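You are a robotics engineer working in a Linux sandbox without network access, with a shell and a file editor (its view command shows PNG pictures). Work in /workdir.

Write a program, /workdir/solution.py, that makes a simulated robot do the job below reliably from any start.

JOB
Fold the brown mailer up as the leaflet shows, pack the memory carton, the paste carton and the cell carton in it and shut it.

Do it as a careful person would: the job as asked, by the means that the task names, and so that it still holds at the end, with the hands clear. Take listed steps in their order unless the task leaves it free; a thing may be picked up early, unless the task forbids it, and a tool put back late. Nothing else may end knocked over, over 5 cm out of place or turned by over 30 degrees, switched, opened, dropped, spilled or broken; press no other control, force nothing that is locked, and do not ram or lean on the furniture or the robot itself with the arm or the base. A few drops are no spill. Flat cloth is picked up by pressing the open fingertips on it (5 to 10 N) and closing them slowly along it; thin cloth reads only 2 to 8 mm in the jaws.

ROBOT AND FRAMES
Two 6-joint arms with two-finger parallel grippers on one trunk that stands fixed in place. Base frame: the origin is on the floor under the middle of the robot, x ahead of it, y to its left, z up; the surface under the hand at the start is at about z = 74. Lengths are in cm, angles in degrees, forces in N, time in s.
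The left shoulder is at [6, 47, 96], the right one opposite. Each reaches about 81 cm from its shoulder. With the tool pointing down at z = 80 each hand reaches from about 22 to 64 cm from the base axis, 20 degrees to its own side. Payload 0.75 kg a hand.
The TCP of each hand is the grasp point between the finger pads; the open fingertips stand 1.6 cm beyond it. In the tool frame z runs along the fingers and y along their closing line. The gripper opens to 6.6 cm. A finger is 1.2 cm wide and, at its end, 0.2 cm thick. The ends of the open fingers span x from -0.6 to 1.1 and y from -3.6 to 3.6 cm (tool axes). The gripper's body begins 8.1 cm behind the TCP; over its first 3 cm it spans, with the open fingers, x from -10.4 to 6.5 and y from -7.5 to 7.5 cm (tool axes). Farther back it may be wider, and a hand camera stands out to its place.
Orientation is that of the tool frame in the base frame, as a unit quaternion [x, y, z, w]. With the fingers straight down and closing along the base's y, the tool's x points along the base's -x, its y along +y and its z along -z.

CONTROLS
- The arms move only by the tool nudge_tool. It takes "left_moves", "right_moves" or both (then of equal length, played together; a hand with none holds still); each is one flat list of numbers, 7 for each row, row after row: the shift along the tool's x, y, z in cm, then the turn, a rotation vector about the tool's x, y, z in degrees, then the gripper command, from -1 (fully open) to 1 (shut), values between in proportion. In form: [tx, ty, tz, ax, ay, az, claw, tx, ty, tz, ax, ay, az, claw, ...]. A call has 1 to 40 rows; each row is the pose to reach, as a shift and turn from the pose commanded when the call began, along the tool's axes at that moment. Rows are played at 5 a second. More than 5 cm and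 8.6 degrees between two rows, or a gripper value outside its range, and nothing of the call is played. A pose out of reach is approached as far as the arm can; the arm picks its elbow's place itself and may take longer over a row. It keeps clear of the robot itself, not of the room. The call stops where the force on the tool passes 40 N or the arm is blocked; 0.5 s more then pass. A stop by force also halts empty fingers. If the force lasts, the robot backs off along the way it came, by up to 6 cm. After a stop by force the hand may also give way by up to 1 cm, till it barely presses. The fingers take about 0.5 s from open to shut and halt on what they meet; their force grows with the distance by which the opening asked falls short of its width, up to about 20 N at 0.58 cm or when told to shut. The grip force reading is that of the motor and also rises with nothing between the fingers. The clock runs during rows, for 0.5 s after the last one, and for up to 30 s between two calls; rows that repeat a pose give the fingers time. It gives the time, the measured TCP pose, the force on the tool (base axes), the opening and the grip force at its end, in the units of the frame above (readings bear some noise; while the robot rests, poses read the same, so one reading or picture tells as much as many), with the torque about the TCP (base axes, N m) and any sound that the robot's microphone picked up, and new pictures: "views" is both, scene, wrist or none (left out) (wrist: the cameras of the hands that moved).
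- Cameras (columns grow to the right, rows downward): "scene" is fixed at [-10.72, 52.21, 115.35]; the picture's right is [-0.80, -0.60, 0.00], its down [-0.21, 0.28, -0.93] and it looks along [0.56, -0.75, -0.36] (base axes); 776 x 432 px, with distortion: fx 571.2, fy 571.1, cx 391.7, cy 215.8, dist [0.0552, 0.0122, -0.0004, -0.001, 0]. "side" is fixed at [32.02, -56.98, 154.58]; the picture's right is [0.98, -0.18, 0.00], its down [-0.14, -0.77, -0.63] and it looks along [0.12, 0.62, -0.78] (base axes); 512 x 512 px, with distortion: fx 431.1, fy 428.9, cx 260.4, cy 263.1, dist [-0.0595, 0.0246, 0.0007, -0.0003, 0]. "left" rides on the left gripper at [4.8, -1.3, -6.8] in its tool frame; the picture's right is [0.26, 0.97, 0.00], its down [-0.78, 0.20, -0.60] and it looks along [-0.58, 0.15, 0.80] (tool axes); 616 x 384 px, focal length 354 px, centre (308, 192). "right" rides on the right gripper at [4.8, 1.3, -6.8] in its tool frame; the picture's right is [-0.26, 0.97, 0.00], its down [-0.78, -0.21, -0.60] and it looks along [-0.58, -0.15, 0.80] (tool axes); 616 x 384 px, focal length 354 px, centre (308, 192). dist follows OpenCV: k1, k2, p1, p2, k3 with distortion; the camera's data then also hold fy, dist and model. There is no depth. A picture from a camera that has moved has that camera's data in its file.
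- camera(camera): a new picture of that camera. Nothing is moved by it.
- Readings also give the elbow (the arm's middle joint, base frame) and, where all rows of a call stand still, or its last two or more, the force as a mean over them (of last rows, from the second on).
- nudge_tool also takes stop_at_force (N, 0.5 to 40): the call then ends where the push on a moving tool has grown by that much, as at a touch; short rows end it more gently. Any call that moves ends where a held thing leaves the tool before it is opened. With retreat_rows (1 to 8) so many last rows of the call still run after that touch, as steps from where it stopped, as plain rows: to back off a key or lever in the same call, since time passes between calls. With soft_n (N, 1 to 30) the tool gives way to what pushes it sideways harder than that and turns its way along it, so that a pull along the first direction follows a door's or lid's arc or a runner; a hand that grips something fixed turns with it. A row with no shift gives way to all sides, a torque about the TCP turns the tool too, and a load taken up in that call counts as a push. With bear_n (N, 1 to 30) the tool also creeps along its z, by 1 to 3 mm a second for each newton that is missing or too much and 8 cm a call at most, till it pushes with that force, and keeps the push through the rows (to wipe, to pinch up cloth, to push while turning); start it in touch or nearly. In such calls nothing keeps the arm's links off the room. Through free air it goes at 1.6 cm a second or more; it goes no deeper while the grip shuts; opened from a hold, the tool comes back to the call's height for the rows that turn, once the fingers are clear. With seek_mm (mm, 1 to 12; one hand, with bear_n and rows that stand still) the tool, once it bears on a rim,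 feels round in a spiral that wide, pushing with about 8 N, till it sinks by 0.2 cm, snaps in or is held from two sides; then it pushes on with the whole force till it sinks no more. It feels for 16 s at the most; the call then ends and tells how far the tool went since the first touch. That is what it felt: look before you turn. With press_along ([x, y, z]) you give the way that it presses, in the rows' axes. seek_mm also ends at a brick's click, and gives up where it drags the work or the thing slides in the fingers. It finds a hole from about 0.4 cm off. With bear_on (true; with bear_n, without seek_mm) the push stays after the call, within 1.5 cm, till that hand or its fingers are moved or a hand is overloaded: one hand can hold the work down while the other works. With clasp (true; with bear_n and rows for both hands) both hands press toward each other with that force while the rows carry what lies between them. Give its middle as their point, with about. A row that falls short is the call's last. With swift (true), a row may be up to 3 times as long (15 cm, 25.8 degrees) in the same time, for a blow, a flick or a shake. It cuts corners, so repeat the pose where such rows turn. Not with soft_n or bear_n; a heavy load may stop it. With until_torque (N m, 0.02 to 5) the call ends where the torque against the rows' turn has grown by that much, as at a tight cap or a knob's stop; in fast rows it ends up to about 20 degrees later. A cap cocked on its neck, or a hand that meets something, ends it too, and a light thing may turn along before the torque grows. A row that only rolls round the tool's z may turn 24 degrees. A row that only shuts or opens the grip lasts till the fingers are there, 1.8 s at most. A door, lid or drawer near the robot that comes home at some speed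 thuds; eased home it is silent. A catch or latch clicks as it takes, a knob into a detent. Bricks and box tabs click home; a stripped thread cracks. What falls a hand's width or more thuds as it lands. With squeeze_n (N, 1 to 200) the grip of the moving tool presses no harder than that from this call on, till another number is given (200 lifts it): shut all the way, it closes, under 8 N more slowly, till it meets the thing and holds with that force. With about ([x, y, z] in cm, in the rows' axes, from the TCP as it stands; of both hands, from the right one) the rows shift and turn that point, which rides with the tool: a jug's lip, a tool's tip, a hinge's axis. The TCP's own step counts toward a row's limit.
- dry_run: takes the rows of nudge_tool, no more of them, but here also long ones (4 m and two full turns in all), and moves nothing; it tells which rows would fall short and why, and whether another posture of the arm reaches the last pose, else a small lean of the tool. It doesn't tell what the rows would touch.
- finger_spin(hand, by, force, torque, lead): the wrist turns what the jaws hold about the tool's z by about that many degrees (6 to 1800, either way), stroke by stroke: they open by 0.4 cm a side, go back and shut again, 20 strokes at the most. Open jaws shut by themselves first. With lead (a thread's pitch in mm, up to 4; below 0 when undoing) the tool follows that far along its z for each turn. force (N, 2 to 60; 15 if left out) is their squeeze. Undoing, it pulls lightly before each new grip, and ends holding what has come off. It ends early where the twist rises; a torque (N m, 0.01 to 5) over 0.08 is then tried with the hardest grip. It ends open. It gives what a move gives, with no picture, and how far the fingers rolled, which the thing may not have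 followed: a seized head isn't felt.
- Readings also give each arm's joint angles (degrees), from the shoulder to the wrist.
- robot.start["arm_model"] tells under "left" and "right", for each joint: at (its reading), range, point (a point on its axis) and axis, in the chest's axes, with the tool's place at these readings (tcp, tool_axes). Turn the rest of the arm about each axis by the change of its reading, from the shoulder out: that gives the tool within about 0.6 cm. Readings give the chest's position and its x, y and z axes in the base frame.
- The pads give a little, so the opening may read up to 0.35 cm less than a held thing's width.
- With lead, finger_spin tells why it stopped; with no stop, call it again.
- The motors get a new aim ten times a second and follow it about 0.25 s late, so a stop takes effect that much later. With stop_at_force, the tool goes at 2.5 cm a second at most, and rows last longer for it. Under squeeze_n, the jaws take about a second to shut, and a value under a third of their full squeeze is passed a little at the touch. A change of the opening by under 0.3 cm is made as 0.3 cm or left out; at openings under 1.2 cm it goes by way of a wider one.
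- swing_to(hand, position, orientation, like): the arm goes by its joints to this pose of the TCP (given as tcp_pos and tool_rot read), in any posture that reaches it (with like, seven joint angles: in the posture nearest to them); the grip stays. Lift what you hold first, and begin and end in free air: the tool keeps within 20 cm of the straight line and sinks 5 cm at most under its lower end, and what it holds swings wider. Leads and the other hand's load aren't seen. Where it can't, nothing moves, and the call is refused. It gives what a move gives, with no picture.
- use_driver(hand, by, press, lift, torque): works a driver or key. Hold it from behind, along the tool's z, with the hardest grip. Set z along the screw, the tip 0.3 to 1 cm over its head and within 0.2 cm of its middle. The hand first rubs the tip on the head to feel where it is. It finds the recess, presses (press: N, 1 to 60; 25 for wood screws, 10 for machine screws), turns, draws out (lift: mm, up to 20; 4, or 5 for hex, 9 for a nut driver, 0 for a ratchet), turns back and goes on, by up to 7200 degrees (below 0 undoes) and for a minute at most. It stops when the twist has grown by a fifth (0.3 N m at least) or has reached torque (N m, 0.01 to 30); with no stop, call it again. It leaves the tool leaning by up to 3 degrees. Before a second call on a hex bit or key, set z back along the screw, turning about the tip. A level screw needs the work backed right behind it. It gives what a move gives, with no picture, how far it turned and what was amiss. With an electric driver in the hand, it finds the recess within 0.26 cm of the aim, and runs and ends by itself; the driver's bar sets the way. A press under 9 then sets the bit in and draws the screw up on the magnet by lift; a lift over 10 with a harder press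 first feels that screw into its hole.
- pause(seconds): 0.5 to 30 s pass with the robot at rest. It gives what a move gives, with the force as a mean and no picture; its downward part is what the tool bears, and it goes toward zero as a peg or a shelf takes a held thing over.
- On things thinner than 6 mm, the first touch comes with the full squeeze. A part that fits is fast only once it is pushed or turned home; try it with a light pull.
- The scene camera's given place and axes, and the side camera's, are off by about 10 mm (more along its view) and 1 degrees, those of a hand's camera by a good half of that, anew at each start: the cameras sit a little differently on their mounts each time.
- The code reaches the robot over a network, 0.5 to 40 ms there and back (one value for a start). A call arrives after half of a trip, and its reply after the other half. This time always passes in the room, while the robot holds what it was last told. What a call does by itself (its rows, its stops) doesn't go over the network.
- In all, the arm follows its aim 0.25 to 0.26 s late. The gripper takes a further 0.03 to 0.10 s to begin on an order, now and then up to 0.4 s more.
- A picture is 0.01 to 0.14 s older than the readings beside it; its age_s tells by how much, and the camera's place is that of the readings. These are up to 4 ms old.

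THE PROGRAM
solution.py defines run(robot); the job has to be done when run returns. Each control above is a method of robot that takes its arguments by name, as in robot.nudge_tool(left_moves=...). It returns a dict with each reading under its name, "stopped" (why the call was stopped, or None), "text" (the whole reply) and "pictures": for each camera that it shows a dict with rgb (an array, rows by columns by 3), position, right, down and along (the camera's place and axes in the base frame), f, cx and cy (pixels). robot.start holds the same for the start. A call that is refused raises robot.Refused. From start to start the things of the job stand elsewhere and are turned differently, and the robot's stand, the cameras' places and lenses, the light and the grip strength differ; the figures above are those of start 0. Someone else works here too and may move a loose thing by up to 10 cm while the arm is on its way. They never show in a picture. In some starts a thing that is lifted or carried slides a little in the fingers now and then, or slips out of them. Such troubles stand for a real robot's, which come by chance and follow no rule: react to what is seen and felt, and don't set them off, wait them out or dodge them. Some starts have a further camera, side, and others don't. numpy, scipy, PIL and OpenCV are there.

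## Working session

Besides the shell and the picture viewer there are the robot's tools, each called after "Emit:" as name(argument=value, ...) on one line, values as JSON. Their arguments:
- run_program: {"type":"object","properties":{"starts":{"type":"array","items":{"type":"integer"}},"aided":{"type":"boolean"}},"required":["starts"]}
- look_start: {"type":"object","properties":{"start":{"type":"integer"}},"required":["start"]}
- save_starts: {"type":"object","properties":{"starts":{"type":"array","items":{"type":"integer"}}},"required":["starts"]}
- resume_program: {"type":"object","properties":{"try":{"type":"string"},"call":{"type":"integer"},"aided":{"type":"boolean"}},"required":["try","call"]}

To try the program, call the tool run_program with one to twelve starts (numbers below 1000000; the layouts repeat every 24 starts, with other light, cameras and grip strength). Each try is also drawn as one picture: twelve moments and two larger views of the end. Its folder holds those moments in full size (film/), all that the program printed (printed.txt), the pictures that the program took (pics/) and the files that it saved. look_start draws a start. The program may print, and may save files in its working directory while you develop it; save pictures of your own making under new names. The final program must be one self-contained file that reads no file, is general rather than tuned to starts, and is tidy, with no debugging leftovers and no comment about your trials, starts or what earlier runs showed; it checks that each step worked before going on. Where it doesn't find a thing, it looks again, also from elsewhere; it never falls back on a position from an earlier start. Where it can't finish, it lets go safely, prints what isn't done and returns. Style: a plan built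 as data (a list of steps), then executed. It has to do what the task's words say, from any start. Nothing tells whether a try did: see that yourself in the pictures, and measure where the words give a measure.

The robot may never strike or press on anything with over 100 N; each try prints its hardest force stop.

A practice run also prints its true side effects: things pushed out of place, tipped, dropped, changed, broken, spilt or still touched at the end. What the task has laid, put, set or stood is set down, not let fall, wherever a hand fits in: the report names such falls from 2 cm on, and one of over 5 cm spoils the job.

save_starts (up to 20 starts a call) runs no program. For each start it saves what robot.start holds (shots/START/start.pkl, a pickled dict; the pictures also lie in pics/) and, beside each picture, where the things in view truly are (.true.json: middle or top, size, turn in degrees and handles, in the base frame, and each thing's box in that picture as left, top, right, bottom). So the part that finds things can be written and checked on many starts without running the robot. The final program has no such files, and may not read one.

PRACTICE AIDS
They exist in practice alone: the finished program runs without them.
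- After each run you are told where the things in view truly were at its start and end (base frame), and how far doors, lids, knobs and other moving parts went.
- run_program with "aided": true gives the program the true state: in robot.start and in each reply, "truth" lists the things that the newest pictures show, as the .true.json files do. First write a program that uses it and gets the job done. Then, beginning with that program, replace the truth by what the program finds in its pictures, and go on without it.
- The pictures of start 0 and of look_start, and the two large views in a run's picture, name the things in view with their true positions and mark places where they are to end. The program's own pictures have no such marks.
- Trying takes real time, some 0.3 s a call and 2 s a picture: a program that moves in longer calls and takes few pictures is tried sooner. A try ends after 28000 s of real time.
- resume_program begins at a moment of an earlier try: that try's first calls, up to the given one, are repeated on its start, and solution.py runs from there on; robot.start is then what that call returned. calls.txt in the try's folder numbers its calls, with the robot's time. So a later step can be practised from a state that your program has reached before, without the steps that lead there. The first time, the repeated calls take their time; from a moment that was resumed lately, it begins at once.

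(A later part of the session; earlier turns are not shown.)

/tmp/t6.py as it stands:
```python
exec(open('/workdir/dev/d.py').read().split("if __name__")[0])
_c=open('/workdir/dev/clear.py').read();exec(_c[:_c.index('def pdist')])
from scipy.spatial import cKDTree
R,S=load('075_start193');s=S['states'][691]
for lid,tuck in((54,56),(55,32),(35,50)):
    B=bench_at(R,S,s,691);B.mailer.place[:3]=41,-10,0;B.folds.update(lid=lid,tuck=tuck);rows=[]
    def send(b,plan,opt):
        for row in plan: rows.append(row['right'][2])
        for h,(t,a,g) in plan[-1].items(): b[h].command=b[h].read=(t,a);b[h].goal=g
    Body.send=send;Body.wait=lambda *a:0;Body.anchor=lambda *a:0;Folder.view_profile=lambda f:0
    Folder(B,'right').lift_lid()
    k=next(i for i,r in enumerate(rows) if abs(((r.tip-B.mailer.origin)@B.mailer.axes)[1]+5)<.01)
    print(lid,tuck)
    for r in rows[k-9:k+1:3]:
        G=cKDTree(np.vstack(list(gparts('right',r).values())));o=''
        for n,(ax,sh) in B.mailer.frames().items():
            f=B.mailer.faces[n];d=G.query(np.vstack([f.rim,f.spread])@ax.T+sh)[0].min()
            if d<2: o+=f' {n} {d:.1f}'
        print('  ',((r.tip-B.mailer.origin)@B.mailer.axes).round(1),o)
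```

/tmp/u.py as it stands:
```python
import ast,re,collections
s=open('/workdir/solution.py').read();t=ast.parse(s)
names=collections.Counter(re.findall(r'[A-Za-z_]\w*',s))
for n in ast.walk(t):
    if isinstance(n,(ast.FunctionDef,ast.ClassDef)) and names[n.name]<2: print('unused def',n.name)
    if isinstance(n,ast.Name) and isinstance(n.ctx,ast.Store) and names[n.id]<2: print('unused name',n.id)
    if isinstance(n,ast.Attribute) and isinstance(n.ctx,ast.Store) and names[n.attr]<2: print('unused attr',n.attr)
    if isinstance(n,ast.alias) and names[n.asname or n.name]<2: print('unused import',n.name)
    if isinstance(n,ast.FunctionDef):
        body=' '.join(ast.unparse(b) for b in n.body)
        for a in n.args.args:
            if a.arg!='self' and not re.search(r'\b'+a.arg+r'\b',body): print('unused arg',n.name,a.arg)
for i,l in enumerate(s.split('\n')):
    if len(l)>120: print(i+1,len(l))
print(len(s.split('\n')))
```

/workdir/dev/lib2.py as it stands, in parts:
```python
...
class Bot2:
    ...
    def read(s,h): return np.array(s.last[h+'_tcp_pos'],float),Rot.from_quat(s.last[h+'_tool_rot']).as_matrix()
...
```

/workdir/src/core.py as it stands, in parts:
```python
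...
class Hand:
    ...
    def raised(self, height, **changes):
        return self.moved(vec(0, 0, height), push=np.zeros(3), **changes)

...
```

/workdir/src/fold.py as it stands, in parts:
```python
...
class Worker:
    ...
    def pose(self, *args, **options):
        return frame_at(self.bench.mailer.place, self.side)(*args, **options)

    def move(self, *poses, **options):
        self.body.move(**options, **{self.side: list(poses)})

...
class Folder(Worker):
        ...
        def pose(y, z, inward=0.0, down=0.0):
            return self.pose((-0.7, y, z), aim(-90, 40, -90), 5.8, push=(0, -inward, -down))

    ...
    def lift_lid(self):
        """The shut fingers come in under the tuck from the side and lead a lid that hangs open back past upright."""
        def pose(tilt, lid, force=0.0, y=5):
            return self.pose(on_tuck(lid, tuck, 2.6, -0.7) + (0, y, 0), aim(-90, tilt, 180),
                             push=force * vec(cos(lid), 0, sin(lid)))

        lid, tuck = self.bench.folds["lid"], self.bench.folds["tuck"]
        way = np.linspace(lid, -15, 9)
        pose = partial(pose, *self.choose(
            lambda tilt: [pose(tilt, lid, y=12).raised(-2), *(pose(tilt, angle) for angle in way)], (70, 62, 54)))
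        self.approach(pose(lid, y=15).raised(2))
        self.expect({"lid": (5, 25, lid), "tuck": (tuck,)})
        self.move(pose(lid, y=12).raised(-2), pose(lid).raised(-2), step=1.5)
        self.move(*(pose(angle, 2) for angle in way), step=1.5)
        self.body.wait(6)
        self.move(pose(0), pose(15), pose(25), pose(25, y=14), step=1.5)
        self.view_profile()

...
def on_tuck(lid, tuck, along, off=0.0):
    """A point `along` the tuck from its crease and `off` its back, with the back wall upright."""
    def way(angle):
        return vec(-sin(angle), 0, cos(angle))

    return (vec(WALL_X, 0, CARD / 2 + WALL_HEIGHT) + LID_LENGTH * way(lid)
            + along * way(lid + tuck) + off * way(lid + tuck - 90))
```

```bash
cd /workdir; cat src/core.py
```

```text
"""Folds the brown mailer, packs the three cartons in it and shuts it."""
import re
from contextlib import contextmanager, suppress
from copy import copy
from dataclasses import dataclass, field, replace
from functools import partial
from itertools import product
from typing import Callable

import cv2
import numpy as np
from scipy.ndimage import map_coordinates
from scipy.spatial.distance import cdist
from scipy.spatial.transform import Rotation

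# ---------------------------------------------------------------- geometry

TABLE = 74.0
SIDES = {"left": 1, "right": -1}
OTHER = {"left": "right", "right": "left"}


class Failed(Exception):
    """A step did not come out as it should."""


class Unreachable(Failed):
    """No way was found to make a move."""


class Stopped(Failed):
    """The robot ended a move early."""


def vec(*values):
    return np.array(values, float)


def unit(v):
    return np.asarray(v, float) / np.linalg.norm(v)


def sin(degrees):
    return np.sin(np.radians(degrees))


def cos(degrees):
    return np.cos(np.radians(degrees))


def wrap(degrees):
    return (degrees + 180) % 360 - 180


def rot_x(a):
    c, s = cos(a), sin(a)
    return np.array([[1, 0, 0], [0, c, -s], [0, s, c]])


def rot_y(a):
    c, s = cos(a), sin(a)
    return np.array([[c, 0, s], [0, 1, 0], [-s, 0, c]])


def rot_z(a):
    c, s = cos(a), sin(a)
    return np.array([[c, -s, 0], [s, c, 0], [0, 0, 1]])


def rot(vector):
    return Rotation.from_rotvec(vector, degrees=True).as_matrix()


def turn_between(a, b):
    """Rotation vector in degrees, in the axes of a, that leads from a to b."""
    return Rotation.from_matrix(a.T @ b).as_rotvec(degrees=True)


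def heading(azimuth):
    return vec(cos(azimuth), sin(azimuth), 0)


def facing(along, closing):
    """Tool axes with the fingers `along`, closing as nearly along `closing` as may be."""
    y = unit(closing - along * (closing @ along))
    return np.column_stack([np.cross(y, along), y, along])


def aim(azimuth, tilt, camera):
    """Tool axes: down with the hand camera toward the azimuth `camera`, then
    tilted so that the fingertips lead toward `azimuth`."""
    x = heading(camera)
    down = np.column_stack([x, np.cross([0, 0, -1], x), [0, 0, -1]])
    return rot(heading(azimuth - 90) * tilt) @ down


# ---------------------------------------------------------------- the arms

UPPER_ARM = vec(5.955, 0, 30)
FOREARM = 30.0
WRIST_TO_TCP = 19.97
OPEN = 6.6
JOINT_LOW = vec(-170, -100, 16, -172, 6, -172)
JOINT_HIGH = vec(170, 68, 174, 172, 123, 172)
JOINT_ROOM = vec(20, 6, 14, 50, 14, 25)
JOINT_STIFFNESS = vec(43, 265, 227, 10, 37, 10.4)
JOINT_SAG = vec(0, 2.37, 1.49, 7.45, 2.58, 0)
JOINT_DRAG = vec(0.08, 0, 0.33, 0.13, 0.17, 0.13)

# Balls (x, y, z, radius) about the TCP that have to stay off the robot's base,
# the base's front edge (x, z), and the gripper's corners that may meet the table.
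HAND_BALLS = np.array([[x, y * s, z, r] for s in (1, -1) for x, y, z, r in (
    (0, 0, 2.2, 2.4), (0, 3.6, -4.6, 3.9), (0, 5.2, -8.6, 3.6), (5.4, 1.4, -8, 1.5),
    (-10, 1, -11.1, 2.3), (-0.6, 0, -18.4, 4.8), (0, 0, -14, 4.2), (0.2, 3.5, -0.2, 2.1))])
BASE_EDGE = vec(16.7, 82.3)
HAND_CORNERS = np.array([[x, y * s, z] for s in (1, -1) for x, y, z in (
    (2, 7.5, -8.1), (-2, 7.5, -8.1), (6.3, 2.5, -7.5), (-11, 3, -11))])


def shoulder(side):
    return vec(6, 47 * SIDES[side], 96)


def forward(side, q, jacobian=False):
    """TCP position and tool axes for six joint angles."""
    g, root = -SIDES[side], shoulder(side)
    waist = rot_z(g * q[0])
    upper = waist @ rot_y(q[1])
    lower = upper @ rot_y(q[2])
    rolled = lower @ rot_z(g * q[3])
    hand = rolled @ rot_y(q[4])
    elbow = root + upper @ UPPER_ARM
    wrist = elbow + lower[:, 2] * FOREARM
    tcp = wrist + hand[:, 2] * WRIST_TO_TCP
    if not jacobian:
        return tcp, hand @ rot_z(g * q[5])
    axes = np.array([g * waist[:, 2], waist[:, 1], upper[:, 1],
                     g * lower[:, 2], rolled[:, 1], g * hand[:, 2]])
    return axes, np.array([root, root, elbow, wrist, wrist, wrist])


def inverse(side, tcp, axes):
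    """Joint angles, elbow up, for a tool pose; beyond the arm's length, with the elbow straight."""
    g, length = -SIDES[side], np.linalg.norm(UPPER_ARM)
    wrist = tcp - axes[:, 2] * WRIST_TO_TCP - shoulder(side)
    bend = (wrist @ wrist - length ** 2 - FOREARM ** 2) / (2 * FOREARM * length)
    bend = np.degrees(np.arccos(np.clip(bend, -1, 1)))
    crank = np.degrees(np.arctan2(UPPER_ARM[0], UPPER_ARM[2]))
    waist = np.degrees(np.arctan2(wrist[1], wrist[0]))
    lift = np.degrees(np.arctan2(np.hypot(*wrist[:2]), wrist[2])
                      - np.arctan2(FOREARM * sin(bend), length + FOREARM * cos(bend))) - crank
    w = (rot_z(waist) @ rot_y(lift + bend + crank)).T @ axes
    hand = np.degrees([g * np.arctan2(w[1, 2], w[0, 2]), np.arccos(np.clip(w[2, 2], -1, 1)),
                       g * np.arctan2(w[2, 1], -w[2, 0])])
    return np.r_[g * waist, lift, bend + crank, hand]


@dataclass
class Hand:
    """Where a hand is to be. `tip` is the point between the fingertips, or,
    with `finger` = +-1, the inner edge of the fingertip on that side of the
    tool's y. `push` is the force to put on what the tip touches."""
    tip: np.ndarray
    axes: np.ndarray
    width: float = 0.0
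    finger: int = 0
    push: np.ndarray = field(default_factory=lambda: np.zeros(3))
    shut: bool = False

    @property
    def lever(self):
        return self.axes @ vec(0.31, self.finger * self.width / 2, 1.6)

    @property
    def tcp(self):
        return self.tip - self.lever

    @property
    def claw(self):
        return 1.0 if self.shut else float(np.clip(1 - 2 * self.width / OPEN, -1, 1))

    def by_finger(self, finger):
        other = replace(self, finger=finger)
        return replace(other, tip=self.tcp + other.lever)

    def moved(self, shift, **changes):
        return replace(self, tip=self.tip + shift, **changes)

    def raised(self, height, **changes):
        return self.moved(vec(0, 0, height), push=np.zeros(3), **changes)

    def backed(self, distance, **changes):
        return self.moved(-self.axes[:, 2] * distance, push=np.zeros(3), **changes)

    def pushing(self, force):
        """The same pose, bearing down with this force."""
        return replace(self, push=vec(0, 0, -force))

    def opened(self, width):
        return replace(self.by_finger(0), width=width, shut=False, push=np.zeros(3))

    def toward(self, end, part):
        """The pose that lies this part of the way to `end`."""
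        start = self.by_finger(end.finger)
        return replace(end, tip=start.tip + (end.tip - start.tip) * part,
                       axes=start.axes @ rot(turn_between(start.axes, end.axes) * part),
                       width=start.width + (end.width - start.width) * part,
                       push=start.push + (end.push - start.push) * part)


def camera_pose(picture):
    axes = np.column_stack([picture["right"], picture["down"], picture["along"]])
    return vec(*picture["position"]), Rotation.from_matrix(axes).as_matrix()


class Arm:
    """One arm: how its readings differ from the truth, and what it was last told."""

    def __init__(self, side, reading):
        self.side = side
        self.offset = np.zeros(6)
        self.shift = np.zeros(3)
        self.drift = np.zeros(6)
        self.take(reading)
        self.restart()
        (tcp, tool), (eye, axes) = self.read, camera_pose(reading["pictures"][side])
        self.lens = tool.T @ (eye - tcp), tool.T @ axes

    def take(self, reading):
        self.read = (vec(*reading[self.side + "_tcp_pos"]),
                     Rotation.from_quat(reading[self.side + "_tool_rot"]).as_matrix())
        self.width = reading[self.side + "_grip_width"]
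        self.force = vec(*reading[self.side + "_wrist_force"])

    def restart(self, shut=False):
        """After a stop the robot keeps the pose that it measures, so its command lies above that by about the sag."""
        q = inverse(self.side, *self.read)
        self.goal, self.anchored = replace(self.now(), shut=shut), False
        self.command = forward(self.side, q - 0.8 * self.sag(q, self.goal))

    def true_pose(self, read):
        tcp, axes = forward(self.side, inverse(self.side, *read) + self.offset)
        return tcp + self.shift, axes

    def now(self, finger=0):
        tcp, axes = self.true_pose(self.read)
        hand = Hand(tcp, axes, self.width, finger)
        return hand.moved(hand.lever)

    def joints(self, hand):
        """True joint angles for a pose, or None where the arm can't take it."""
        q = inverse(self.side, hand.tcp - self.shift, hand.axes)
        if (q - self.offset < JOINT_LOW).any() or (q - self.offset > JOINT_HIGH).any():
            return None
        return q

    def ease(self, hands):
        """How well the arm can follow these poses: below 0 not at all, 1 with room to spare."""
        worst, last = 1.0, None
        for hand in hands:
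            tcp = hand.tcp
            q = inverse(self.side, tcp - self.shift, hand.axes) - self.offset
            if q[2] < JOINT_LOW[2]:
                return -9.0
            gap = (tcp + HAND_BALLS[:, :3] @ hand.axes.T)[:, ::2] - BASE_EDGE
            base = np.linalg.norm(np.maximum(gap, 0), axis=1) + np.minimum(gap.max(1), 0)
            table = tcp[2] + (HAND_CORNERS @ hand.axes[2]).min() - TABLE
            worst = min(worst, *(np.minimum(q - JOINT_LOW, JOINT_HIGH - q) / JOINT_ROOM),
                        ((base - HAND_BALLS[:, 3]).min() - 0.5) / 2, (table - 0.5) / 1.5)
            if last is not None and np.abs(q - last).max() > 150:
                return -9.0
            last = q
        return worst

    def flight(self, start, goal, count=None):
        """Poses from start to goal by way of the joints, never below the tip's straight line."""
        start, last = start.by_finger(goal.finger), self.joints(goal)
        first = inverse(self.side, start.tcp - self.shift, start.axes)
        if last is None:
            raise Failed(f"the {self.side} arm can't reach {goal.tip.round(1)}")
        count = count or 1 + int(max(np.abs(last - first).max() / 7, np.linalg.norm(goal.tip - start.tip) / 4))
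        poses = []
        for part in np.arange(1, count + 1) / count:
            tcp, axes = forward(self.side, first + (last - first) * part)
            hand = replace(goal, tip=tcp + self.shift, axes=axes)
            hand = hand.moved(hand.lever)
            poses.append(hand.raised(max(start.toward(goal, part).tip[2] - hand.tip[2], 0)))
        return poses

    def torques(self, q, point, force):
        axes, points = forward(self.side, q, jacobian=True)
        return (np.cross(point - points, force) * axes).sum(1) / 100

    def give(self, q, hand):
        """How far the soft joints must be led on to exert the hand's push."""
        return np.degrees(self.torques(q, hand.tip, hand.push) / JOINT_STIFFNESS)

    def sag(self, q, hand):
        """How far the joints give under the arm's weight."""
        return JOINT_SAG * self.torques(q, hand.tcp - 13 * hand.axes[:, 2], vec(0, 0, -1))

    def lag(self, q, hand):
        """How far the joints stay behind their aim: they sag, and they rub
        against their drift, the shoulder by its load."""
        sag = self.sag(q, hand)
        return self.drift * (JOINT_DRAG + sag * (0, 0.71, 0, 0, 0, 0)) - sag

    def commands(self, hands):
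        """Poses to ask for so that the arm truly passes through these."""
        last = inverse(self.side, self.goal.tcp - self.shift, self.goal.axes)
        last = last + self.give(last, self.goal)
        poses = []
        for hand in hands:
            q = self.joints(hand)
            if q is None:
                raise Failed(f"the {self.side} arm can't reach {hand.tip.round(1)}")
            q = q + self.give(q, hand)
            self.drift = np.clip(self.drift + wrap(q - last) / 0.1, -1, 1)
            poses.append(forward(self.side, q - self.offset + self.lag(q, hand)))
            last = q
        return poses


class Body:
    """Both arms, moved by true fingertip poses in the base frame."""

    def __init__(self, robot):
        self.robot = robot
        self.reply = robot.start
        self.arms = {side: Arm(side, robot.start) for side in SIDES}
        self.clicks = 0
        self.carrying = False

    def __getitem__(self, side):
        return self.arms[side]

    def note(self, reply):
        self.reply = reply
        for arm in self.arms.values():
            arm.take(reply)
        self.clicks += "click" in reply["text"]

    def wait(self, seconds):
        self.note(self.robot.pause(seconds=seconds))

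    def choose(self, side, poses, *choices, room=lambda hands: 1):
        """The first values among the choices with which `poses` comes easily to the arm.
        `room` rates the poses' distance from other things as Arm.ease does the joints'."""
        best = (-np.inf, None)
        for ranks in product(*(range(len(values)) for values in choices)):
            values, handicap = [options[rank] for options, rank in zip(choices, ranks)], 0.04 * sum(ranks)
            if 1 - handicap > best[0]:
                ease = self[side].ease(hands := poses(*values))
                if ease > 0 and (ease := min(ease, room(hands))) > 0 and ease - handicap > best[0]:
                    best = (ease - handicap, values)
        if best[1] is None:
            raise Unreachable(f"the {side} arm can't reach {hands[-1].tip.round(1)}")
        return best[1]

    def move(self, step=3.0, turn=7.0, dwell=0, squeeze=None, **ways):
        """Leads each hand named through its list of poses, in step with the other."""
        ways = {side: way if isinstance(way, list) else [way] for side, way in ways.items()}
        rows = {side: [self[side].goal] for side in ways}
        for k in range(max(map(len, ways.values()))):
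            legs = {side: (rows[side][-1], way[min(k, len(way) - 1)]) for side, way in ways.items()}
            count = max(max(np.linalg.norm(b.tip - a.by_finger(b.finger).tip) / step,
                            np.linalg.norm(turn_between(a.axes, b.axes)) / turn,
                            np.linalg.norm(b.push - a.push) / 5, 1) for a, b in legs.values())
            count = int(np.ceil(count - 1e-6))
            for side, (a, b) in legs.items():
                rows[side] += [a.toward(b, (i + 1) / count) for i in range(count)]
        self.play({side: way[1:] + way[-1:] * dwell for side, way in rows.items()}, squeeze)

    def play(self, rows, squeeze=None):
        """Sends rows of hand poses. Where card merely slides in the fingers the
        robot stops and drops both hands' aims; they are then taken up again."""
        poses = {side: self[side].commands(way) for side, way in rows.items()}
        todo = [{side: (*poses[side][k], way[k]) for side, way in rows.items()}
                for k in range(len(next(iter(rows.values()))))]
        options, slides = {"squeeze_n": squeeze} if squeeze else {}, 0
        while todo:
            todo = self.split(todo)
            aims = {side: (*arm.command, arm.goal) for side, arm in self.arms.items()}
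            try:
                self.send(todo[:40], options)
                todo = todo[40:]
            except Stopped as stop:
                row, slides = re.search(r"row (\d+).*left the tool", str(stop)), slides + 1
                if row is None or slides > 3 or self.carrying:
                    raise
                todo = [{**aims, **step} for step in todo[max(int(row[1]) - 1, 0):]]

    def split(self, todo):
        """The same way in rows that are short enough for the robot."""
        last, plan = {side: arm.command for side, arm in self.arms.items()}, []
        for step in todo:
            legs = {side: (tcp - last[side][0], turn_between(last[side][1], axes))
                    for side, (tcp, axes, _) in step.items()}
            count = 1 + int(max(max(np.linalg.norm(shift) / 4.9, np.linalg.norm(turn) / 8.5)
                                for shift, turn in legs.values()))
            plan += [{side: (last[side][0] + shift * part, last[side][1] @ rot(turn * part), step[side][2])
                      for side, (shift, turn) in legs.items()} for part in np.arange(1, count + 1) / count]
            last = step
        return plan

    def send(self, plan, options):
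        call = dict(options)
        for side in plan[0]:
            origin, frame = self[side].command
            call[side + "_moves"] = [
                float(value) for tcp, axes, hand in (row[side] for row in plan)
                for value in (*frame.T @ (tcp - origin), *turn_between(frame, axes), hand.claw)]
        try:
            self.note(self.robot.nudge_tool(**call))
        except self.robot.Refused as refusal:
            raise Failed(str(refusal)) from refusal
        for side, (tcp, axes, hand) in plan[-1].items():
            self[side].command, self[side].goal = (tcp, axes), hand
        stopped, shortfalls = self.reply["stopped"], re.findall(r"short by (\d+\.?\d*) cm", self.reply["text"])
        if stopped or max(map(float, shortfalls), default=0) > 1.5:
            for side in SIDES if stopped else plan[0]:
                self[side].restart(self[side].goal.shut or any(row[side][2].shut for row in plan if side in row))
                if not stopped:
                    self.anchor(side)
            raise Stopped(str(stopped or "a pose was out of reach"))
        for side in plan[0]:
            self[side].anchored &= not shortfalls

    def anchor(self, side):
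        """Rows count from the robot's own command; this makes it exactly the one that is reckoned with here."""
        arm, (tcp, axes) = self[side], self[side].command
        with suppress(self.robot.Refused):
            self.note(self.robot.swing_to(hand=side, position=tcp.tolist(), like=self.reply[side + "_joint angles"],
                                          orientation=Rotation.from_matrix(axes).as_quat().tolist()))
            arm.anchored = not self.reply["stopped"]

    def swing(self, dwell=0, **goals):
        """Takes each hand named through free air to its goal."""
        for side in goals:
            if not self[side].anchored:
                self.anchor(side)
        count = max(len(self[side].flight(self[side].goal, goal)) for side, goal in goals.items())
        rows = {side: self[side].flight(self[side].goal, goal, count) for side, goal in goals.items()}
        self.play({side: way + way[-1:] * dwell for side, way in rows.items()})


class Frame:
    """Axes in which poses are written. Mirrored axes turn the left hand's poses into the right hand's."""

    def __init__(self, origin, axes):
        self.origin, self.axes = origin, axes
        self.sign = int(np.sign(np.linalg.det(axes)))

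    def __call__(self, tip, axes, width=0.0, finger=0, push=(0, 0, 0), shut=False):
        return Hand(self.origin + self.axes @ tip, self.axes @ axes * (1, self.sign, 1),
                    width, finger * self.sign, self.axes @ push, shut)
```

```bash
cd /workdir; cat src/bench.py src/pack.py
```

```text
# ---------------------------------------------------------------- the bench

# Where the mailer's floor lies best for both arms.
WORK = vec(41, -10, 0)

# Poses of a left hand about that place: its tip and its aim.
SURVEY = (((-2, 23, 24), (0, 5, 180)), ((-5, 25, 24), (180, 20, 180)), ((-2, 17, 15), (-90, 28, 180)),
          ((-4, 15, 14), (-100, 36, 150)), ((-2, 21, 19), (-90, 10, 90)), ((4, 21, 22), (-80, 25, 25)))
STAND_BY = ((-4, 21, 18), (-95, 27, 140))

# Shifts of the survey's poses, for looking again from elsewhere.
VIEWPOINTS = (vec(0, 0, 0), vec(4, 3, 4), vec(0, 7, 3))


def frame_at(place, side):
    """Axes on the table, mirrored so that y points to that hand's side."""
    return Frame(vec(*place[:2], TABLE), rot_z(place[2]) * (1, SIDES[side], 1))


def stand_by_pose(side):
    """Where a hand is out of the way and sees its side of the mailer."""
    tip, angles = STAND_BY
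    return frame_at(WORK, side)(tip, aim(*angles), OPEN)


def near(place, goal, slack=1.0):
    return np.hypot(*place[:2] - goal[:2]) < 1.3 * slack and abs(wrap(place[2] - goal[2])) < 4 * slack


class Bench:
    """What is known of the things on the table, and the means to look at them."""

    def __init__(self, robot):
        self.body = Body(robot)
        self.mounts = {name: np.zeros(6) for name in robot.start["pictures"]}
        self.mailer = Mailer(WORK)
        self.cartons = {name: Carton(name, WORK) for name in CARTONS}
        self.table = self.tables = self.flat_place = self.holder = None
        self.clutter = np.zeros(CELLS.shape[:2], bool)
        self.gauges, self.blanks, self.outcomes, self.viewpoints = [], [], [{}], list(VIEWPOINTS)
        self.locked, self.laid, self.lost, self.barred = set(), set(), set(), set()

    @property
    def folds(self):
        return self.mailer.folds

    def view(self, name):
        reply = self.body.robot.camera(camera=name)
        return View(name, reply["pictures"][name], self.body, self.mounts[name])

    def stand_by(self, *sides):
        self.body.swing(dwell=3, **{side: stand_by_pose(side) for side in sides})

    def step_aside(self, side):
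        """Leaves the whole table to the other hand."""
        self.body.swing(**{side: frame_at((0, 0, 0), side)((36, 40, 24), aim(-90, 15, 140), OPEN)})

    def survey(self):
        """Pictures of the table from the fixed cameras and from several places with each hand."""
        views = []
        for tip, angles in SURVEY:
            tip = tip + self.viewpoints[0]
            self.body.swing(dwell=3, **{side: frame_at(WORK, side)(tip, aim(*angles), OPEN) for side in SIDES})
            views += [self.view(name) for name in (SIDES if views else self.mounts)]
        self.stand_by(*SIDES)
        return views + [self.view(side) for side in SIDES]

    def missing(self, thing):
        """The trouble of a survey that doesn't show a thing. The next one is made from other places."""
        self.viewpoints.append(self.viewpoints.pop(0))
        return Failed(f"{thing} isn't in sight")

    def find_mounts(self, views):
        """Learns from the fingers in the pictures how each hand's camera sits."""
        self.gauges, self.blanks = [], []
        for side in SIDES:
            fingers = [FingerSighting(view) for view in views if view.arm is self.body[side]][1:4]
            unknowns = unknown(self.mounts[side], (0.5, 0.5, 0.8, 0.5, 0.5, 0.5), (3, 4, 5, 0, 1, 2), 0)
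            adjust_from(0.6 * CUBE, fingers, unknowns, (1, 1, 0.6, 0.4, 0.25, 0.15, 0.1, 0.1))
            self.gauges += fingers
        for view in views:
            view.cover = view.robot_cover()

    def calibrate(self, views, reaches):
        """Fits the arms' and cameras' errors to pictures of the flat blank. True if all then agree."""
        blanks = self.blanks + [self.mailer.at(*self.mailer.place[:3])]
        sightings = [Sighting(view, blanks[-1], self.cartons.values()) for view in views]
        unknowns = [entry for blank in blanks for entry in unknown(blank.place, (9, 9, 20))]
        for name, mount in self.mounts.items():
            unknowns += unknown(mount, (0.5,) * 5 + (0.8,) if name in SIDES else (1,) * 5 + (1.5,), expected=0)
        for arm in self.body.arms.values():
            unknowns += unknown(arm.offset, (0.7, 0.7, 0.7, 3, 3, 3), expected=0)
            unknowns += unknown(arm.shift, (0.7, 0.7, 0.2), expected=0)
        adjust(self.gauges + sightings, unknowns, reaches)
        for arm in self.body.arms.values():
            arm.goal = arm.now()
        self.mailer.place[:] = blanks[-1].place
        sound = sum(share([sighting]) < 0.5 for sighting in sightings) < 3
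        if sound:
            self.gauges, self.blanks = self.gauges + sightings, blanks
        return sound

    def find_carton(self, name, views, centre=WORK, span=50):
        """Seeks a carton within `span` of a place: lying flat, on its side, or askew on something.
        True if its edges are there."""
        carton, steps = self.cartons[name], np.arange(-span, span, 1.5)
        xs, ys, flat = centre[0] + steps, centre[1] + steps, CARTONS[name]
        fits = [(0.5, carton.place.copy(), carton.size)]
        carton.shape(flat)
        search(carton, views, xs[(xs > 18) & (xs < 80)], ys, np.arange(0, 180, 22.5))
        start, attitudes = carton.place.copy(), [(flat, (), 0), (flat[[0, 2, 1]], (), 0.1)]
        if (np.abs((carton.origin - self.mailer.origin) @ self.mailer.axes)[:2] < (9, 12)).all():
            attitudes.append((flat, (3, 30, 30), 0.05))
        for size, askew, doubt in attitudes:
            carton.shape(size)
            carton.place[:] = start
            seen = self.fit_carton(name, views, (0, 45, 90, 135), (40, 3, 3, *askew))
            if carton.gather("corners")[:, 2].min() > TABLE - 0.7:
                fits.append((seen - doubt, carton.place.copy(), size))
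        seen, carton.place[:], size = max(fits, key=lambda fit: fit[0])
        carton.shape(size)
        return seen > 0.5

    def fit_carton(self, name, views, turns=(0,), spreads=(40, 3, 3), reaches=(2, 1.5, 1, 0.7, 0.5, 0.3)):
        """Fits a carton to the pictures, and gives the part of its outline that they show."""
        carton = self.cartons[name]
        others = [self.mailer] + [other for other in self.cartons.values() if other is not carton]
        sightings = [Sighting(view, carton, others) for view in views]
        adjust_from(np.c_[list(turns)], sightings, unknown(carton.place, spreads, (2, 0, 1, 3, 4, 5)), reaches)
        return share(sightings)

    def look_at_carton(self, name, side):
        """Brings a carton's place up to date, and looks about for it where it isn't plainly there."""
        carton, views = self.cartons[name], [self.view(side)]
        before = carton.place.copy()
        if self.fit_carton(name, views) > 0.7:
            return
        carton.place[:] = before
        views += [self.view(camera) for camera in self.mounts if camera != side]
        if not self.find_carton(name, views, before, 15):
            self.lost.add(name)
            raise Failed(f"the {name} carton isn't in sight")

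    def look_at_load(self, name, side):
        """Sees how a carton sits in the fingers."""
        if self.fit_carton(name, [self.view(side)], spreads=(3, 1, 1, 0.7, 8, 2)) < 0.5:
            raise Failed(f"the {name} carton doesn't sit well in the fingers")

    def inspect(self, cameras=None):
        """Brings the mailer's place and folds up to date."""
        self.track([self.view(name) for name in cameras or self.mounts])

    def seek_mailer(self):
        try:
            self.inspect()
        except Failed:
            self.track(self.survey())

    def confirm(self, *sides):
        """A last look before a hand touches the mailer."""
        before = self.mailer.place.copy()
        self.inspect((*sides, "scene"))
        if not near(self.mailer.place, before):
            raise Failed("the mailer has been moved")

    def track(self, views):
        """Fits the mailer to the pictures, from each of the states in which the last stroke may have left it."""
        mailer, before, outcomes = self.mailer, self.mailer.folded({}), self.outcomes
        sightings = [Sighting(view, mailer, self.cartons.values()) for view in views]
        fits = [self.fit_mailer(sightings, before, outcome) for outcome in outcomes]
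        if max(fit[1] for fit in fits) < 0.7:
            steps, moved = np.arange(-14, 14.1, 2), before.folded(outcomes[0])
            search(moved, views, before.place[0] + steps, before.place[1] + steps, before.place[2] + 5 * steps)
            fits += [self.fit_mailer(sightings, before.at(*moved.place), outcome) for outcome in outcomes]
        _, seen, best = max(fits, key=lambda fit: fit[0] + 3 * (fit is fits[0]))
        mailer.become(best if seen > 0.5 else before)
        if seen <= 0.5:
            raise Failed("the mailer isn't where it should be")
        self.outcomes = [{}]
        self.take_along(before)

    def take_along(self, before):
        """The cartons that the mailer held where it was before have gone with it."""
        for carton in filter(before.holds, self.cartons.values()):
            carton.place[:2] = self.mailer.point(*(carton.origin - before.origin) @ before.axes)[:2]
            carton.place[2] += self.mailer.place[2] - before.place[2]

    def fit_mailer(self, sightings, start, outcome):
        """Gives how well the fit agrees with the pictures, which part of its outline they show, and the fit."""
        mailer = self.mailer
        mailer.become(start.folded(outcome))
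        loose = [name for name in CREASES if name in outcome or mailer.folds[name] and not self.fixed(name)]
        unknowns = unknown(mailer.place, (3, 3, 10))
        unknowns += unknown(mailer.folds, [8 if name in outcome else 3 for name in loose], loose)
        adjust(sightings, unknowns, (3, 2, 1.5, 1, 0.7, 0.5, 0.4))
        mailer.folds["lid"] = min(mailer.folds["lid"], 92)
        return agreement(sightings), share(sightings), mailer.folded({})

    def lock(self, side):
        self.locked.add(side)
        self.outcomes = [{}]
        self.folds.update({crease: 90.0 for crease in CREASES if self.fixed(crease) or crease == "back wall"})

    def fixed(self, crease):
        """Whether the crease is part of a side wall that has been locked."""
        side, panel = (crease + " ").split(" ", 1)
        return side in self.locked and "wing" not in panel


# ---------------------------------------------------------------- moving the cartons

# Where each carton lies in the box, clear of the lid's tuck and wings: x, y, and
# by how much the hand leans off the side wall. The longest is put against the back wall.
SLOTS = {"memory": (0.4, -0.55, 0), "paste": (0.7, -4.85, -12), "cell": (0.6, 4.35, 12)}
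LEANS = (15, 8, 0, -10, 25, -20, 35, -30, 45, -40)
PACKING_LEANS = (15, 12, 18)
CARRY_HEIGHT, RIM_HEIGHT = 3.2, 9.0

# Ways past the standing lid: places in the mailer's frame, each with a least height.
DETOURS = [[(-3, 0, 11)], [(-6, 0, 16)]] + [
    [(x, y * sign, 0) for x, y in spots] for sign in SIDES.values()
    for spots in ([(5, 25)], [(-9, 18)], [(-3, 19)], [(7, 27), (-7, 24)], [(-7, 24), (7, 27)])]


def grip(carton, lean, flip, spare=0.0):
    """Jaws across the carton's width, leaning along its length; open by `spare`, or shut."""
    tip = carton.point(0.6 * cos(flip) * sin(lean) / cos(lean), 0, 0.35)
    return Hand(tip, carton.axes @ aim(flip, lean, flip), min(carton.size[1] + spare, OPEN), shut=not spare)


class Packer(Worker):
    """The moves of a hand with a carton."""

    def room(self, name=None, load=0.0):
        """Rates poses by their distance from the mailer and the other cartons.
        The gripper may come low only over the free table."""
        things = [self.bench.mailer] + [carton for carton in self.bench.cartons.values() if carton.name != name]
        points = np.vstack([thing.gather("rim")[::2] for thing in things] + [self.bench.mailer.gather("spread")])
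        points = points[points[:, 2] > TABLE + 0.6]

        def rate(hands):
            corners = np.vstack([hand.tcp + HAND_CORNERS @ hand.axes.T for hand in hands])
            if look_up(self.bench.clutter, corners[corners[:, 2] < TABLE + 5]).any():
                return -1.0
            return clearance(hands, points, load) - 0.2

        return rate

    def can_grip(self, carton, lean, flip, room, margin=0.15):
        hand = grip(carton, lean, flip, 2.2)
        poses = [hand, hand.raised(RIM_HEIGHT)]
        farther = hand.moved(2.5 * margin * unit(hand.tip - shoulder(self.side)))
        return self.arm.ease(poses) > margin and self.arm.ease([farther]) > 0 and room(poses) > margin

    def grips(self, carton, room, leans=LEANS, margin=0.15):
        ways = (way for way in product(leans, (0, 180)) if (self.side, carton.name, *way) not in self.bench.barred)
        return (way for way in ways if self.can_grip(carton, *way, room, margin))

    def travel(self, goal, room, heights=(0, 6, 14), dwell=0):
        """Swings to a pose, round or over the mailer where that is in the way."""
        start = self.arm.goal

        def stations(height, detour, part):
            first = start.raised(height)
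            last = goal.raised(max(first.tip[2] - goal.tip[2], 0) if height else 0)
            level, mailer = max(first.tip[2], last.tip[2]) - TABLE, self.bench.mailer
            axes = mailer.axes @ aim(0, 15, 0) if part is None else first.toward(last, part).axes
            between = [replace(goal, tip=mailer.point(x, y, max(z, level)), axes=axes) for x, y, z in detour]
            return [first, *between, last, goal] if height else [*between, goal]

        def poses(*way):
            stops = [start, *stations(*way)]
            if self.arm.ease(stops[1:-1]) < 0:
                return stops
            return [hand for a, b in zip(stops, stops[1:]) for hand in self.arm.flight(a, b)]

        *stops, last = stations(*self.choose(poses, heights, [[], *DETOURS], (0.5, None, 0, 1), room=room))
        for stop in stops:
            self.swing(stop)
        self.swing(last, dwell)

    def come_to(self, name, hand):
        """Hovers over a pose at the carton, and makes sure that the carton is still there."""
        carton = self.bench.cartons[name]
        before, room = carton.place.copy(), self.room(name)

        def hover(ahead, height):
            return [hand.moved(hand.axes[:, 0] * (ahead, ahead, 0)).backed(3).raised(height)]

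        self.bench.step_aside(OTHER[self.side])
        self.travel(*hover(*self.choose(hover, (2.5, 0), (4, 2), room=room)), room, dwell=3)
        self.bench.look_at_carton(name, self.side)
        if not near(carton.place, before - (0, 0, 180 * round((before[2] - carton.place[2]) / 180), 0, 0, 0), 2):
            raise Failed(f"the {name} carton has been moved")

    def feel_grip(self, carton):
        if abs(self.arm.width - carton.size[1] + 0.1) > 0.5:
            raise Failed(f"the {carton.name} carton isn't between the fingers")

    def pick(self, carton, lean, flip, height):
        self.move(grip(carton, lean, flip, 2.2).raised(2.5), dwell=1)
        self.move(grip(carton, lean, flip, 2.2), step=0.8, dwell=1)
        self.move(grip(carton, lean, flip), dwell=4)
        self.feel_grip(carton)
        self.body.carrying = True
        self.move(grip(carton, lean, flip).raised(height), step=1.5, dwell=1)
        self.feel_grip(carton)

    def put_down(self, hand, spare):
        """Sets the carton down and eases the grip before it opens, lest the fingers fly apart."""
        self.move(hand.raised(0.8), step=1.5)
        self.move(hand.pushing(3), step=0.4, dwell=2, squeeze=6)
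        self.body.carrying = False
        self.move(hand.opened(hand.width), dwell=1)
        self.move(hand.opened(min(hand.width + spare, OPEN)).raised(0.3), dwell=3, squeeze=200)

    @contextmanager
    def carrying(self, name, lean, flip, height):
        """Picks a carton up, and puts it back if it can't be brought to its place.
        A grip with which there was no way is not tried again."""
        carton = self.bench.cartons[name]
        try:
            self.come_to(name, grip(carton, lean, flip, 2.2))
            origin = carton.at(*carton.place)
            self.pick(carton, lean, flip, height)
            yield
            self.bench.barred.clear()
        except Failed as trouble:
            if isinstance(trouble, Unreachable):
                self.bench.barred.add((self.side, name, lean, flip))
            if self.body.carrying:
                carton.place[:], home = origin.place, grip(origin, lean, flip)
                self.bench.lost.add(name)
                self.body.wait(0.5)
                self.feel_grip(carton)
                self.move(replace(self.arm.goal, shut=True).raised(max(TABLE + height - self.arm.goal.tip[2], 0)))
                self.travel(home.raised(height), self.room(name))
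                self.put_down(home, 2.2)
                self.bench.lost.remove(name)
            raise
        finally:
            self.body.carrying = False

    def leave(self, name):
        """Rises from a carton that has been let go, and sees how it lies."""
        hand = self.arm.goal
        self.move(hand.backed(3), hand.backed(4).raised(4.5), step=1.5, dwell=2)
        self.bench.look_at_carton(name, self.side)
        self.retire(name)

    def retire(self, name):
        self.travel(stand_by_pose(self.side), self.room(name))
        self.bench.stand_by(OTHER[self.side])

    def escape(self):
        """Goes to stand by from wherever a trouble has left the hand."""
        try:
            self.travel(stand_by_pose(self.side), self.room())
        except Unreachable:
            self.bench.stand_by(self.side)

    def seek(self, name):
        """Looks for a carton in the box and, if it isn't there, all over the table."""
        bench, views = self.bench, []
        if bench.locked:
            bench.step_aside(OTHER[self.side])
            for y in (3, -3):
                self.travel(self.pose((-2, y, 11), aim(0, 15, 0), OPEN), self.room(name), dwell=3)
                views.append(bench.view(self.side))
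            self.retire(name)
        in_box = views and bench.find_carton(name, views, bench.mailer.place, 9)
        if not (in_box or bench.find_carton(name, bench.survey())):
            raise bench.missing(f"the {name} carton")
        bench.lost.remove(name)

    def carry(self, name, way, place):
        carton = self.bench.cartons[name]
        hand = grip(carton.at(*place), *way)
        with self.carrying(name, *way, CARRY_HEIGHT):
            self.travel(hand.raised(CARRY_HEIGHT), self.room(name, carton.size[0]), heights=(0, 5))
            self.feel_grip(carton)
            carton.place[:] = *place, 0, 0, 0
            self.put_down(hand, 2.2)
        self.leave(name)

    def sliding_poses(self, carton, place, lean):
        out = carton.origin - shoulder(self.side)
        azimuth = np.degrees(np.arctan2(out[1], out[0]))
        return [Hand(vec(*spot, TABLE + carton.size[2]), aim(azimuth, lean, azimuth + 180))
                for spot in (carton.place[:2], place[:2])]

    def slide(self, name, lean, place):
        """Draws a carton over the table with the shut fingers pressing on its top."""
        carton = self.bench.cartons[name]
        self.come_to(name, self.sliding_poses(carton, place, lean)[0].opened(OPEN))
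        start, end = self.sliding_poses(carton, place, lean)
        self.touch(start, 6)
        push = 2.5 * unit(end.tip - start.tip) - (0, 0, 6)
        self.move(replace(start, push=push), replace(end, push=push), step=1, dwell=1)
        self.move(end.pushing(6), end.raised(1.5))
        carton.place[:3] = place
        self.move(end.raised(2.5).opened(OPEN))
        self.leave(name)

    def pack(self, name, way):
        """Brings a carton over the box, sees how the two lie to each other, and lowers it into its slot."""
        bench, carton = self.bench, self.bench.cartons[name]
        home, y, roll = SLOTS[name]

        def lying(x, height=0.0):
            return carton.at(*bench.mailer.point(x, y, 0)[:2], bench.mailer.place[2],
                             CARD + height + carton.size[1] / 2 * abs(sin(roll)), 0, roll)

        with self.carrying(name, *way, RIM_HEIGHT):
            self.travel(grip(lying(-2, RIM_HEIGHT), way[0], 0), self.room(name, carton.size[0]), heights=(0,), dwell=3)
            self.feel_grip(carton)
            carton.place[:] = lying(-2, RIM_HEIGHT).place
            bench.look_at_load(name, self.side)
            bench.inspect([camera for camera in bench.mounts if camera != OTHER[self.side]])
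            slid = self.arm.now().tip - grip(carton, way[0], 0).tip

            def hand(x, height=0.0):
                return grip(lying(x, height), way[0], 0).moved(slid)

            self.move(hand(0.1, RIM_HEIGHT), step=1, dwell=2)
            self.move(hand(0.1, 2), hand(home, 1), step=1)
            self.feel_grip(carton)
            carton.place[:] = *lying(home).place[:3], CARD, 0, 0
            self.put_down(hand(home), 0.6)
        bench.laid.add(name)
        loose = self.arm.goal
        self.move(loose.backed(3), loose.backed(9), loose.backed(10).opened(OPEN), step=1.5, dwell=2)
        bench.inspect([camera for camera in bench.mounts if camera != OTHER[self.side]])
        bench.look_at_carton(name, self.side)
        self.retire(name)


def open_table(bench, name, margin):
    """The cells at least `margin` from the other cartons, and clear of the mailer and the table's edges."""
    others = covered(*(carton.gather("corners") for carton in bench.cartons.values() if carton.name != name))
    return ~grown(~bench.tables, 0.5) & ~grown(others, margin) & ~grown(footprint(bench.mailer), 1.5)


def find_carry(bench, packers, carton, area, suits):
    """The handiest move that brings a carton to a place in the area that suits, if there is one."""
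    room, options = packers[0].room(carton.name), []
    places = free_places(carton, area & open_table(bench, carton.name, 2.5), carton.place[2] + np.arange(-180, 180, 20))
    cost = np.linalg.norm((places - carton.place[:3]) * (1, 1, 0.04), axis=1) + 20 * ~look_up(bench.table, places)
    for packer in packers:
        for lean, flip in list(packer.grips(carton, room))[:4]:
            wrists = laid_out(-(WRIST_TO_TCP + 1.6) * sin(lean) * heading(flip)[None], places)[:, 0]
            within = np.linalg.norm(wrists - shoulder(packer.side)[:2], axis=1) < 58
            options += [(cost[k] + 0.3 * abs(lean - 15), packer, (lean, flip), places[k])
                        for k in np.flatnonzero(within)]
    for _, packer, way, place in sorted(options, key=lambda option: option[0]):
        moved = carton.at(*place)
        if packer.can_grip(moved, *way, room, 0.3) and suits(moved):
            return partial(packer.carry, carton.name, way, place)
    return None


def find_slide(bench, packers, carton):
    """The shortest slide that brings a carton to where a hand can grip it, if there is one."""
    room, lane = packers[0].room(carton.name), open_table(bench, carton.name, 1) | grown(footprint(carton), 1)
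    places, rim = free_places(carton, lane, carton.place[2:3]), carton.at(0, 0, 0).gather("rim")[::4]
    places = places[look_up(lane, laid_out(rim, np.linspace(carton.place[:3], places, 12))).all((0, 2))]
    places = places[np.argsort(np.hypot(*(places - carton.place[:3])[:, :2].T))][:150]
    for leans, place, packer in product((LEANS[:4], LEANS), places, packers):
        if any(packer.grips(carton.at(*place), room, leans, 0.7)):
            with suppress(Unreachable):
                lean, = packer.choose(partial(packer.sliding_poses, carton, place), (30, 40, 50, 57), room=room)
                return partial(packer.slide, carton.name, lean, place)
    return None


def find_move(bench, packers, name, area, suits=lambda carton: True):
    """A move that brings a carton to a place in the area that suits, or else nearer to a hand that can."""
    carton, room = bench.cartons[name], packers[0].room(name)
    idle = [packer for packer in packers if not any(packer.grips(carton, room))]
    if len(idle) == len(packers):
        return find_slide(bench, packers, carton)
    move = find_carry(bench, packers, carton, area, suits)
    if move or not idle:
        return move
    return find_carry(bench, packers, carton, bench.table & within_reach(idle[0].side, 68),
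                      lambda moved: any(idle[0].grips(moved, room, LEANS[:5], 0.6)))
```

```bash
cd /workdir; python3 - <<'E'
import re
s=open('src/fold.py').read()
s=s.replace("def pose(tilt, lid, force=0.0, y=5):\n            return self.pose(on_tuck(lid, tuck, 2.6, -0.7)","def pose(tilt, lid, force=0.0, y=5.0):\n            return self.pose(on_tuck(lid, tuck, 3, -0.7)")
s=s.replace("pose(tilt, lid, y=12).raised(-2),","pose(tilt, lid, y=12).raised(-2.5),")
s=s.replace("self.move(pose(lid, y=12).raised(-2), pose(lid).raised(-2), step=1.5)","self.move(pose(lid, y=12).raised(-2.5), pose(lid).raised(-2.5), step=1.5)")
open('src/fold.py','w').write(s)
E
dev/x.sh; OMP_NUM_THREADS=1 python3 /tmp/t6.py; python3 /tmp/u.py; cat /tmp/sim_new.txt; cat dev/spy.py; cat dev/aid.py; nproc
```

```text
54 56
   [ -5.5 -15.   12.6] 
   [ -5.5 -12.8   9.2] 
   [-5.5 -9.2  8.1]  front wall 1.9 right front ear 1.9 right outer wall 1.5 right wall top 1.5 right inner wall 1.9
   [-5.5 -5.   8.1]  front wall 1.4 lid 1.1 tuck 0.4 right front ear 1.6 right wing 0.5 right outer wall 1.3 right wall top 1.3 right inner wall 1.3
55 32
   [ -6.  -15.   13.6] 
   [ -6.  -12.8  10.2] 
   [-6.  -9.2  9.1] 
   [-6.  -5.   9.1]  lid 1.1 tuck 0.6 right wing 1.3
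35 50
   [ -3.6 -15.   16.2] 
   [ -3.6 -12.8  12.8] 
   [-3.6 -9.2 11.7]  right wing 2.0
   [-3.6 -5.  11.7]  lid 1.1 tuck 0.6 right wing 0.3
unused def __getitem__
unused def __call__
2227

# ---- dev: pictures (for the truth) after every call of some strokes
import inspect as _ins
SPY=globals().get('SPY',('shut_lid',))
_send=Body.send
def send(b,plan,options):
    try: _send(b,plan,options)
    finally:
        fs=[f.function for f in _ins.stack(0)]
        if any(s in fs for s in SPY) and not any(s in fs for s in('view_profile','approach','withdraw')):
            for c in b.robot.start['pictures']:
                if c!='right': b.robot.camera(camera=c)
Body.send=send

# ---- dev: logging, truth override, resume
import builtins
AID=globals().get('AID',False);RESUME=globals().get('RESUME');UPTO=globals().get('UPTO');FROM=globals().get('FROM')
STATES={};TRACKS=[];LOGF=open('log.txt','w')
def log(*a): builtins.print(*a,file=LOGF,flush=True)
def short(n): return ''.join(w[0] for w in n.split()).upper().replace('LW','Lw').replace('RW','Rw') if 'wing' in n else ''.join(w[0] for w in n.split()).upper()
def tname(n): return n.replace('lid wing','wing').replace('tuck flap','tuck')
def tplace(t,m=0): return vec(*t['centre'][:2],wrap(t['yaw']+90*m))
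def state(B):
    return pickle.loads(pickle.dumps(dict(mounts=B.mounts,place=B.mailer.place,folds=B.folds,cartons={n:c.place for n,c in B.cartons.items()},
        table=None if B.table is None else np.packbits([B.table,B.tables]),flat=B.flat_place,blanks=[b.place for b in B.blanks],locked=B.locked,laid=B.laid,clicks=B.body.clicks,
        holder=B.holder and (B.holder[0].side,B.holder[1].__name__),T=B.body.robot.T,
        arms={h:dict(offset=a.offset,shift=a.shift,drift=a.drift,lens=a.lens,command=a.command,read=a.read,width=a.width,force=a.force,goal=dict(a.goal.__dict__)) for h,a in B.body.arms.items()})))
def restore(B,s,folders=None):
    B.mounts=s['mounts'];B.mailer.place[:]=s['place'];B.folds.update(s['folds']);B.flat_place=s['flat'];B.blanks=[Mailer(p) for p in s['blanks']];B.locked=s['locked']
    for n,p in s['cartons'].items(): B.cartons[n].place[:]=p
    B.laid=s.get('laid') or {n for n in CARTONS if B.mailer.holds(B.cartons[n])}
    if s['table'] is not None: B.table,B.tables=np.unpackbits(s['table'])[:2*CELLS[...,0].size].reshape(2,*CELLS.shape[:2])>0;B.clutter=hindrance(B)>0
    for h,d in s['arms'].items(): B.body[h].__dict__.update(d,goal=Hand(**d['goal']))
    B.holder=s['holder'] and (Folder(B,s['holder'][0]),getattr(Folder,s['holder'][1]))
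Worker.__eq__=lambda a,b:a.side==b.side
def fresh(R,k):
    F={}
    for e in R.log[-k:]:
        for t in e[3].get('truth',[]): F[tname(t['name'].replace('brown mailer ',''))]=t
    return F
_track=Bench.track;SAID={}
def track(B,views):
    outcomes=B.outcomes;R=B.body.robot;s=state(B);t0=time.process_time();err=None;creases=list(outcomes[0])
    try: _track(B,views)
    except Failed as e: err=e
    F=fresh(R,len(views));TRACKS.append(dict(n=R.n,k=len(views),creases=creases,outcomes=outcomes,state=s,F=F,place=B.mailer.place.copy(),folds=dict(B.folds)))
    o=f'  #{R.n} t{B.body.reply["time_s"]:.0f} cpu{time.process_time()-t0:.1f}'
    if 'brown mailer' in F:
        m=F['brown mailer'];p=tplace(m,1);d=B.mailer.place[:3]-p;d[2]=wrap(d[2]);o+=f" M{p.round(1).tolist()} e{d.round(1).tolist()}"+(f" tilt{m['tilt']}" if m['tilt'] else '')
    for n in CREASES:
        if n in F:
            v=F[n]['now'];d=B.folds[n]-v
            if abs(SAID.get(n,0)-v)>2.5 or abs(d)>5 or n in creases: o+=f' {short(n)}={v:.0f}'+(f'({d:+.0f})' if abs(d)>3 else '');SAID[n]=v
            if AID: B.folds[n]=v
        elif n in creases: o+=f' {short(n)}=?({B.folds[n]:.0f})'
    log(o.replace(', ',','),err or '')
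    if err and not AID: raise err
Bench.track=track
_fit=Bench.fit_carton
def fit_carton(B,name,views,*a,**k):
    R=B.body.robot;s=state(B);ok=_fit(B,name,views,*a,**k);t=R.T.get(name+' carton');c=B.cartons[name];o=f'  #{R.n} {name}{"" if c.size[1]>c.size[2] else "/side"} {ok:.2f} {c.place.round(1).tolist()}'
    TRACKS.append(dict(n=R.n,k=len(views),carton=name,state=s,F=fresh(R,len(views)),place=c.place.copy(),a=a,kw=k))
    if t:
        d=np.r_[c.point(0,0,c.size[2]/2)-t['centre'],(c.place[2]-t['yaw']+90)%180-90];o+=f" e{d.round(1).tolist()} tilt{t['tilt']}"
    log(o.replace(', ',','));return ok
Bench.fit_carton=fit_carton
_note=Body.note
def note(b,r):
    _note(b,r);x=[l for l in r['text'].split('\n') if 'hear' in l]
    if x or r['stopped']: log(f'  #{b.robot.n}',*x,str(r['stopped'] or '')[:110])
Body.note=note
_achieve=achieve
def achieve(B,step):
    if not hasattr(step,'raw'):
        step.raw=step.act
        def act():
            R=B.body.robot;STATES[R.n]=dict(state(B),top=B.top);log(f'#{R.n} {step.what}')
            try: step.raw()
            except Failed as e: log(f'  #{R.n} FAILED {e}');raise
        step.act=act
    return _achieve(B,step)
def print(*a): pass
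def run(robot):
    R=Rec(robot);first=0
    if RESUME:
        old=pickle.load(open(f'/workdir/runs/{RESUME[0]}/states.pkl','rb'));s=old['states'][RESUME[1]];R.n=RESUME[1];R.T=s['T'];first=s['top']
        R.start=dict(robot.start,pictures=old['pictures'])
        for h in SIDES:
            a=s['arms'][h];R.start.update({h+'_tcp_pos':a['read'][0],h+'_tool_rot':Rotation.from_matrix(a['read'][1]).as_quat(),h+'_grip_width':a['width'],h+'_wrist_force':a['force']})
        R.start.setdefault('time_s',0)
    B=Bench(R);end='END'
    if RESUME: restore(B,s)
    try:
        if 'job' in globals(): B.top=first;job(B)
        else:
            for B.top,step in enumerate(make_plan(B)):
                if B.top<first: continue
                if step.what==UPTO: STATES[R.n]=dict(state(B),top=B.top);break
                if not achieve(B,step): recover(B);end='NOT DONE '+step.what;break
    except Exception:
        import traceback;end=traceback.format_exc()[-600:]
    finally:
        log(f'#{R.n}',end);builtins.print(end);R.save()
        pickle.dump(dict(states=STATES,tracks=TRACKS,pictures={c:dict(p,rgb=None) for c,p in R.start['pictures'].items()}),open('states.pkl','wb'))
2
```

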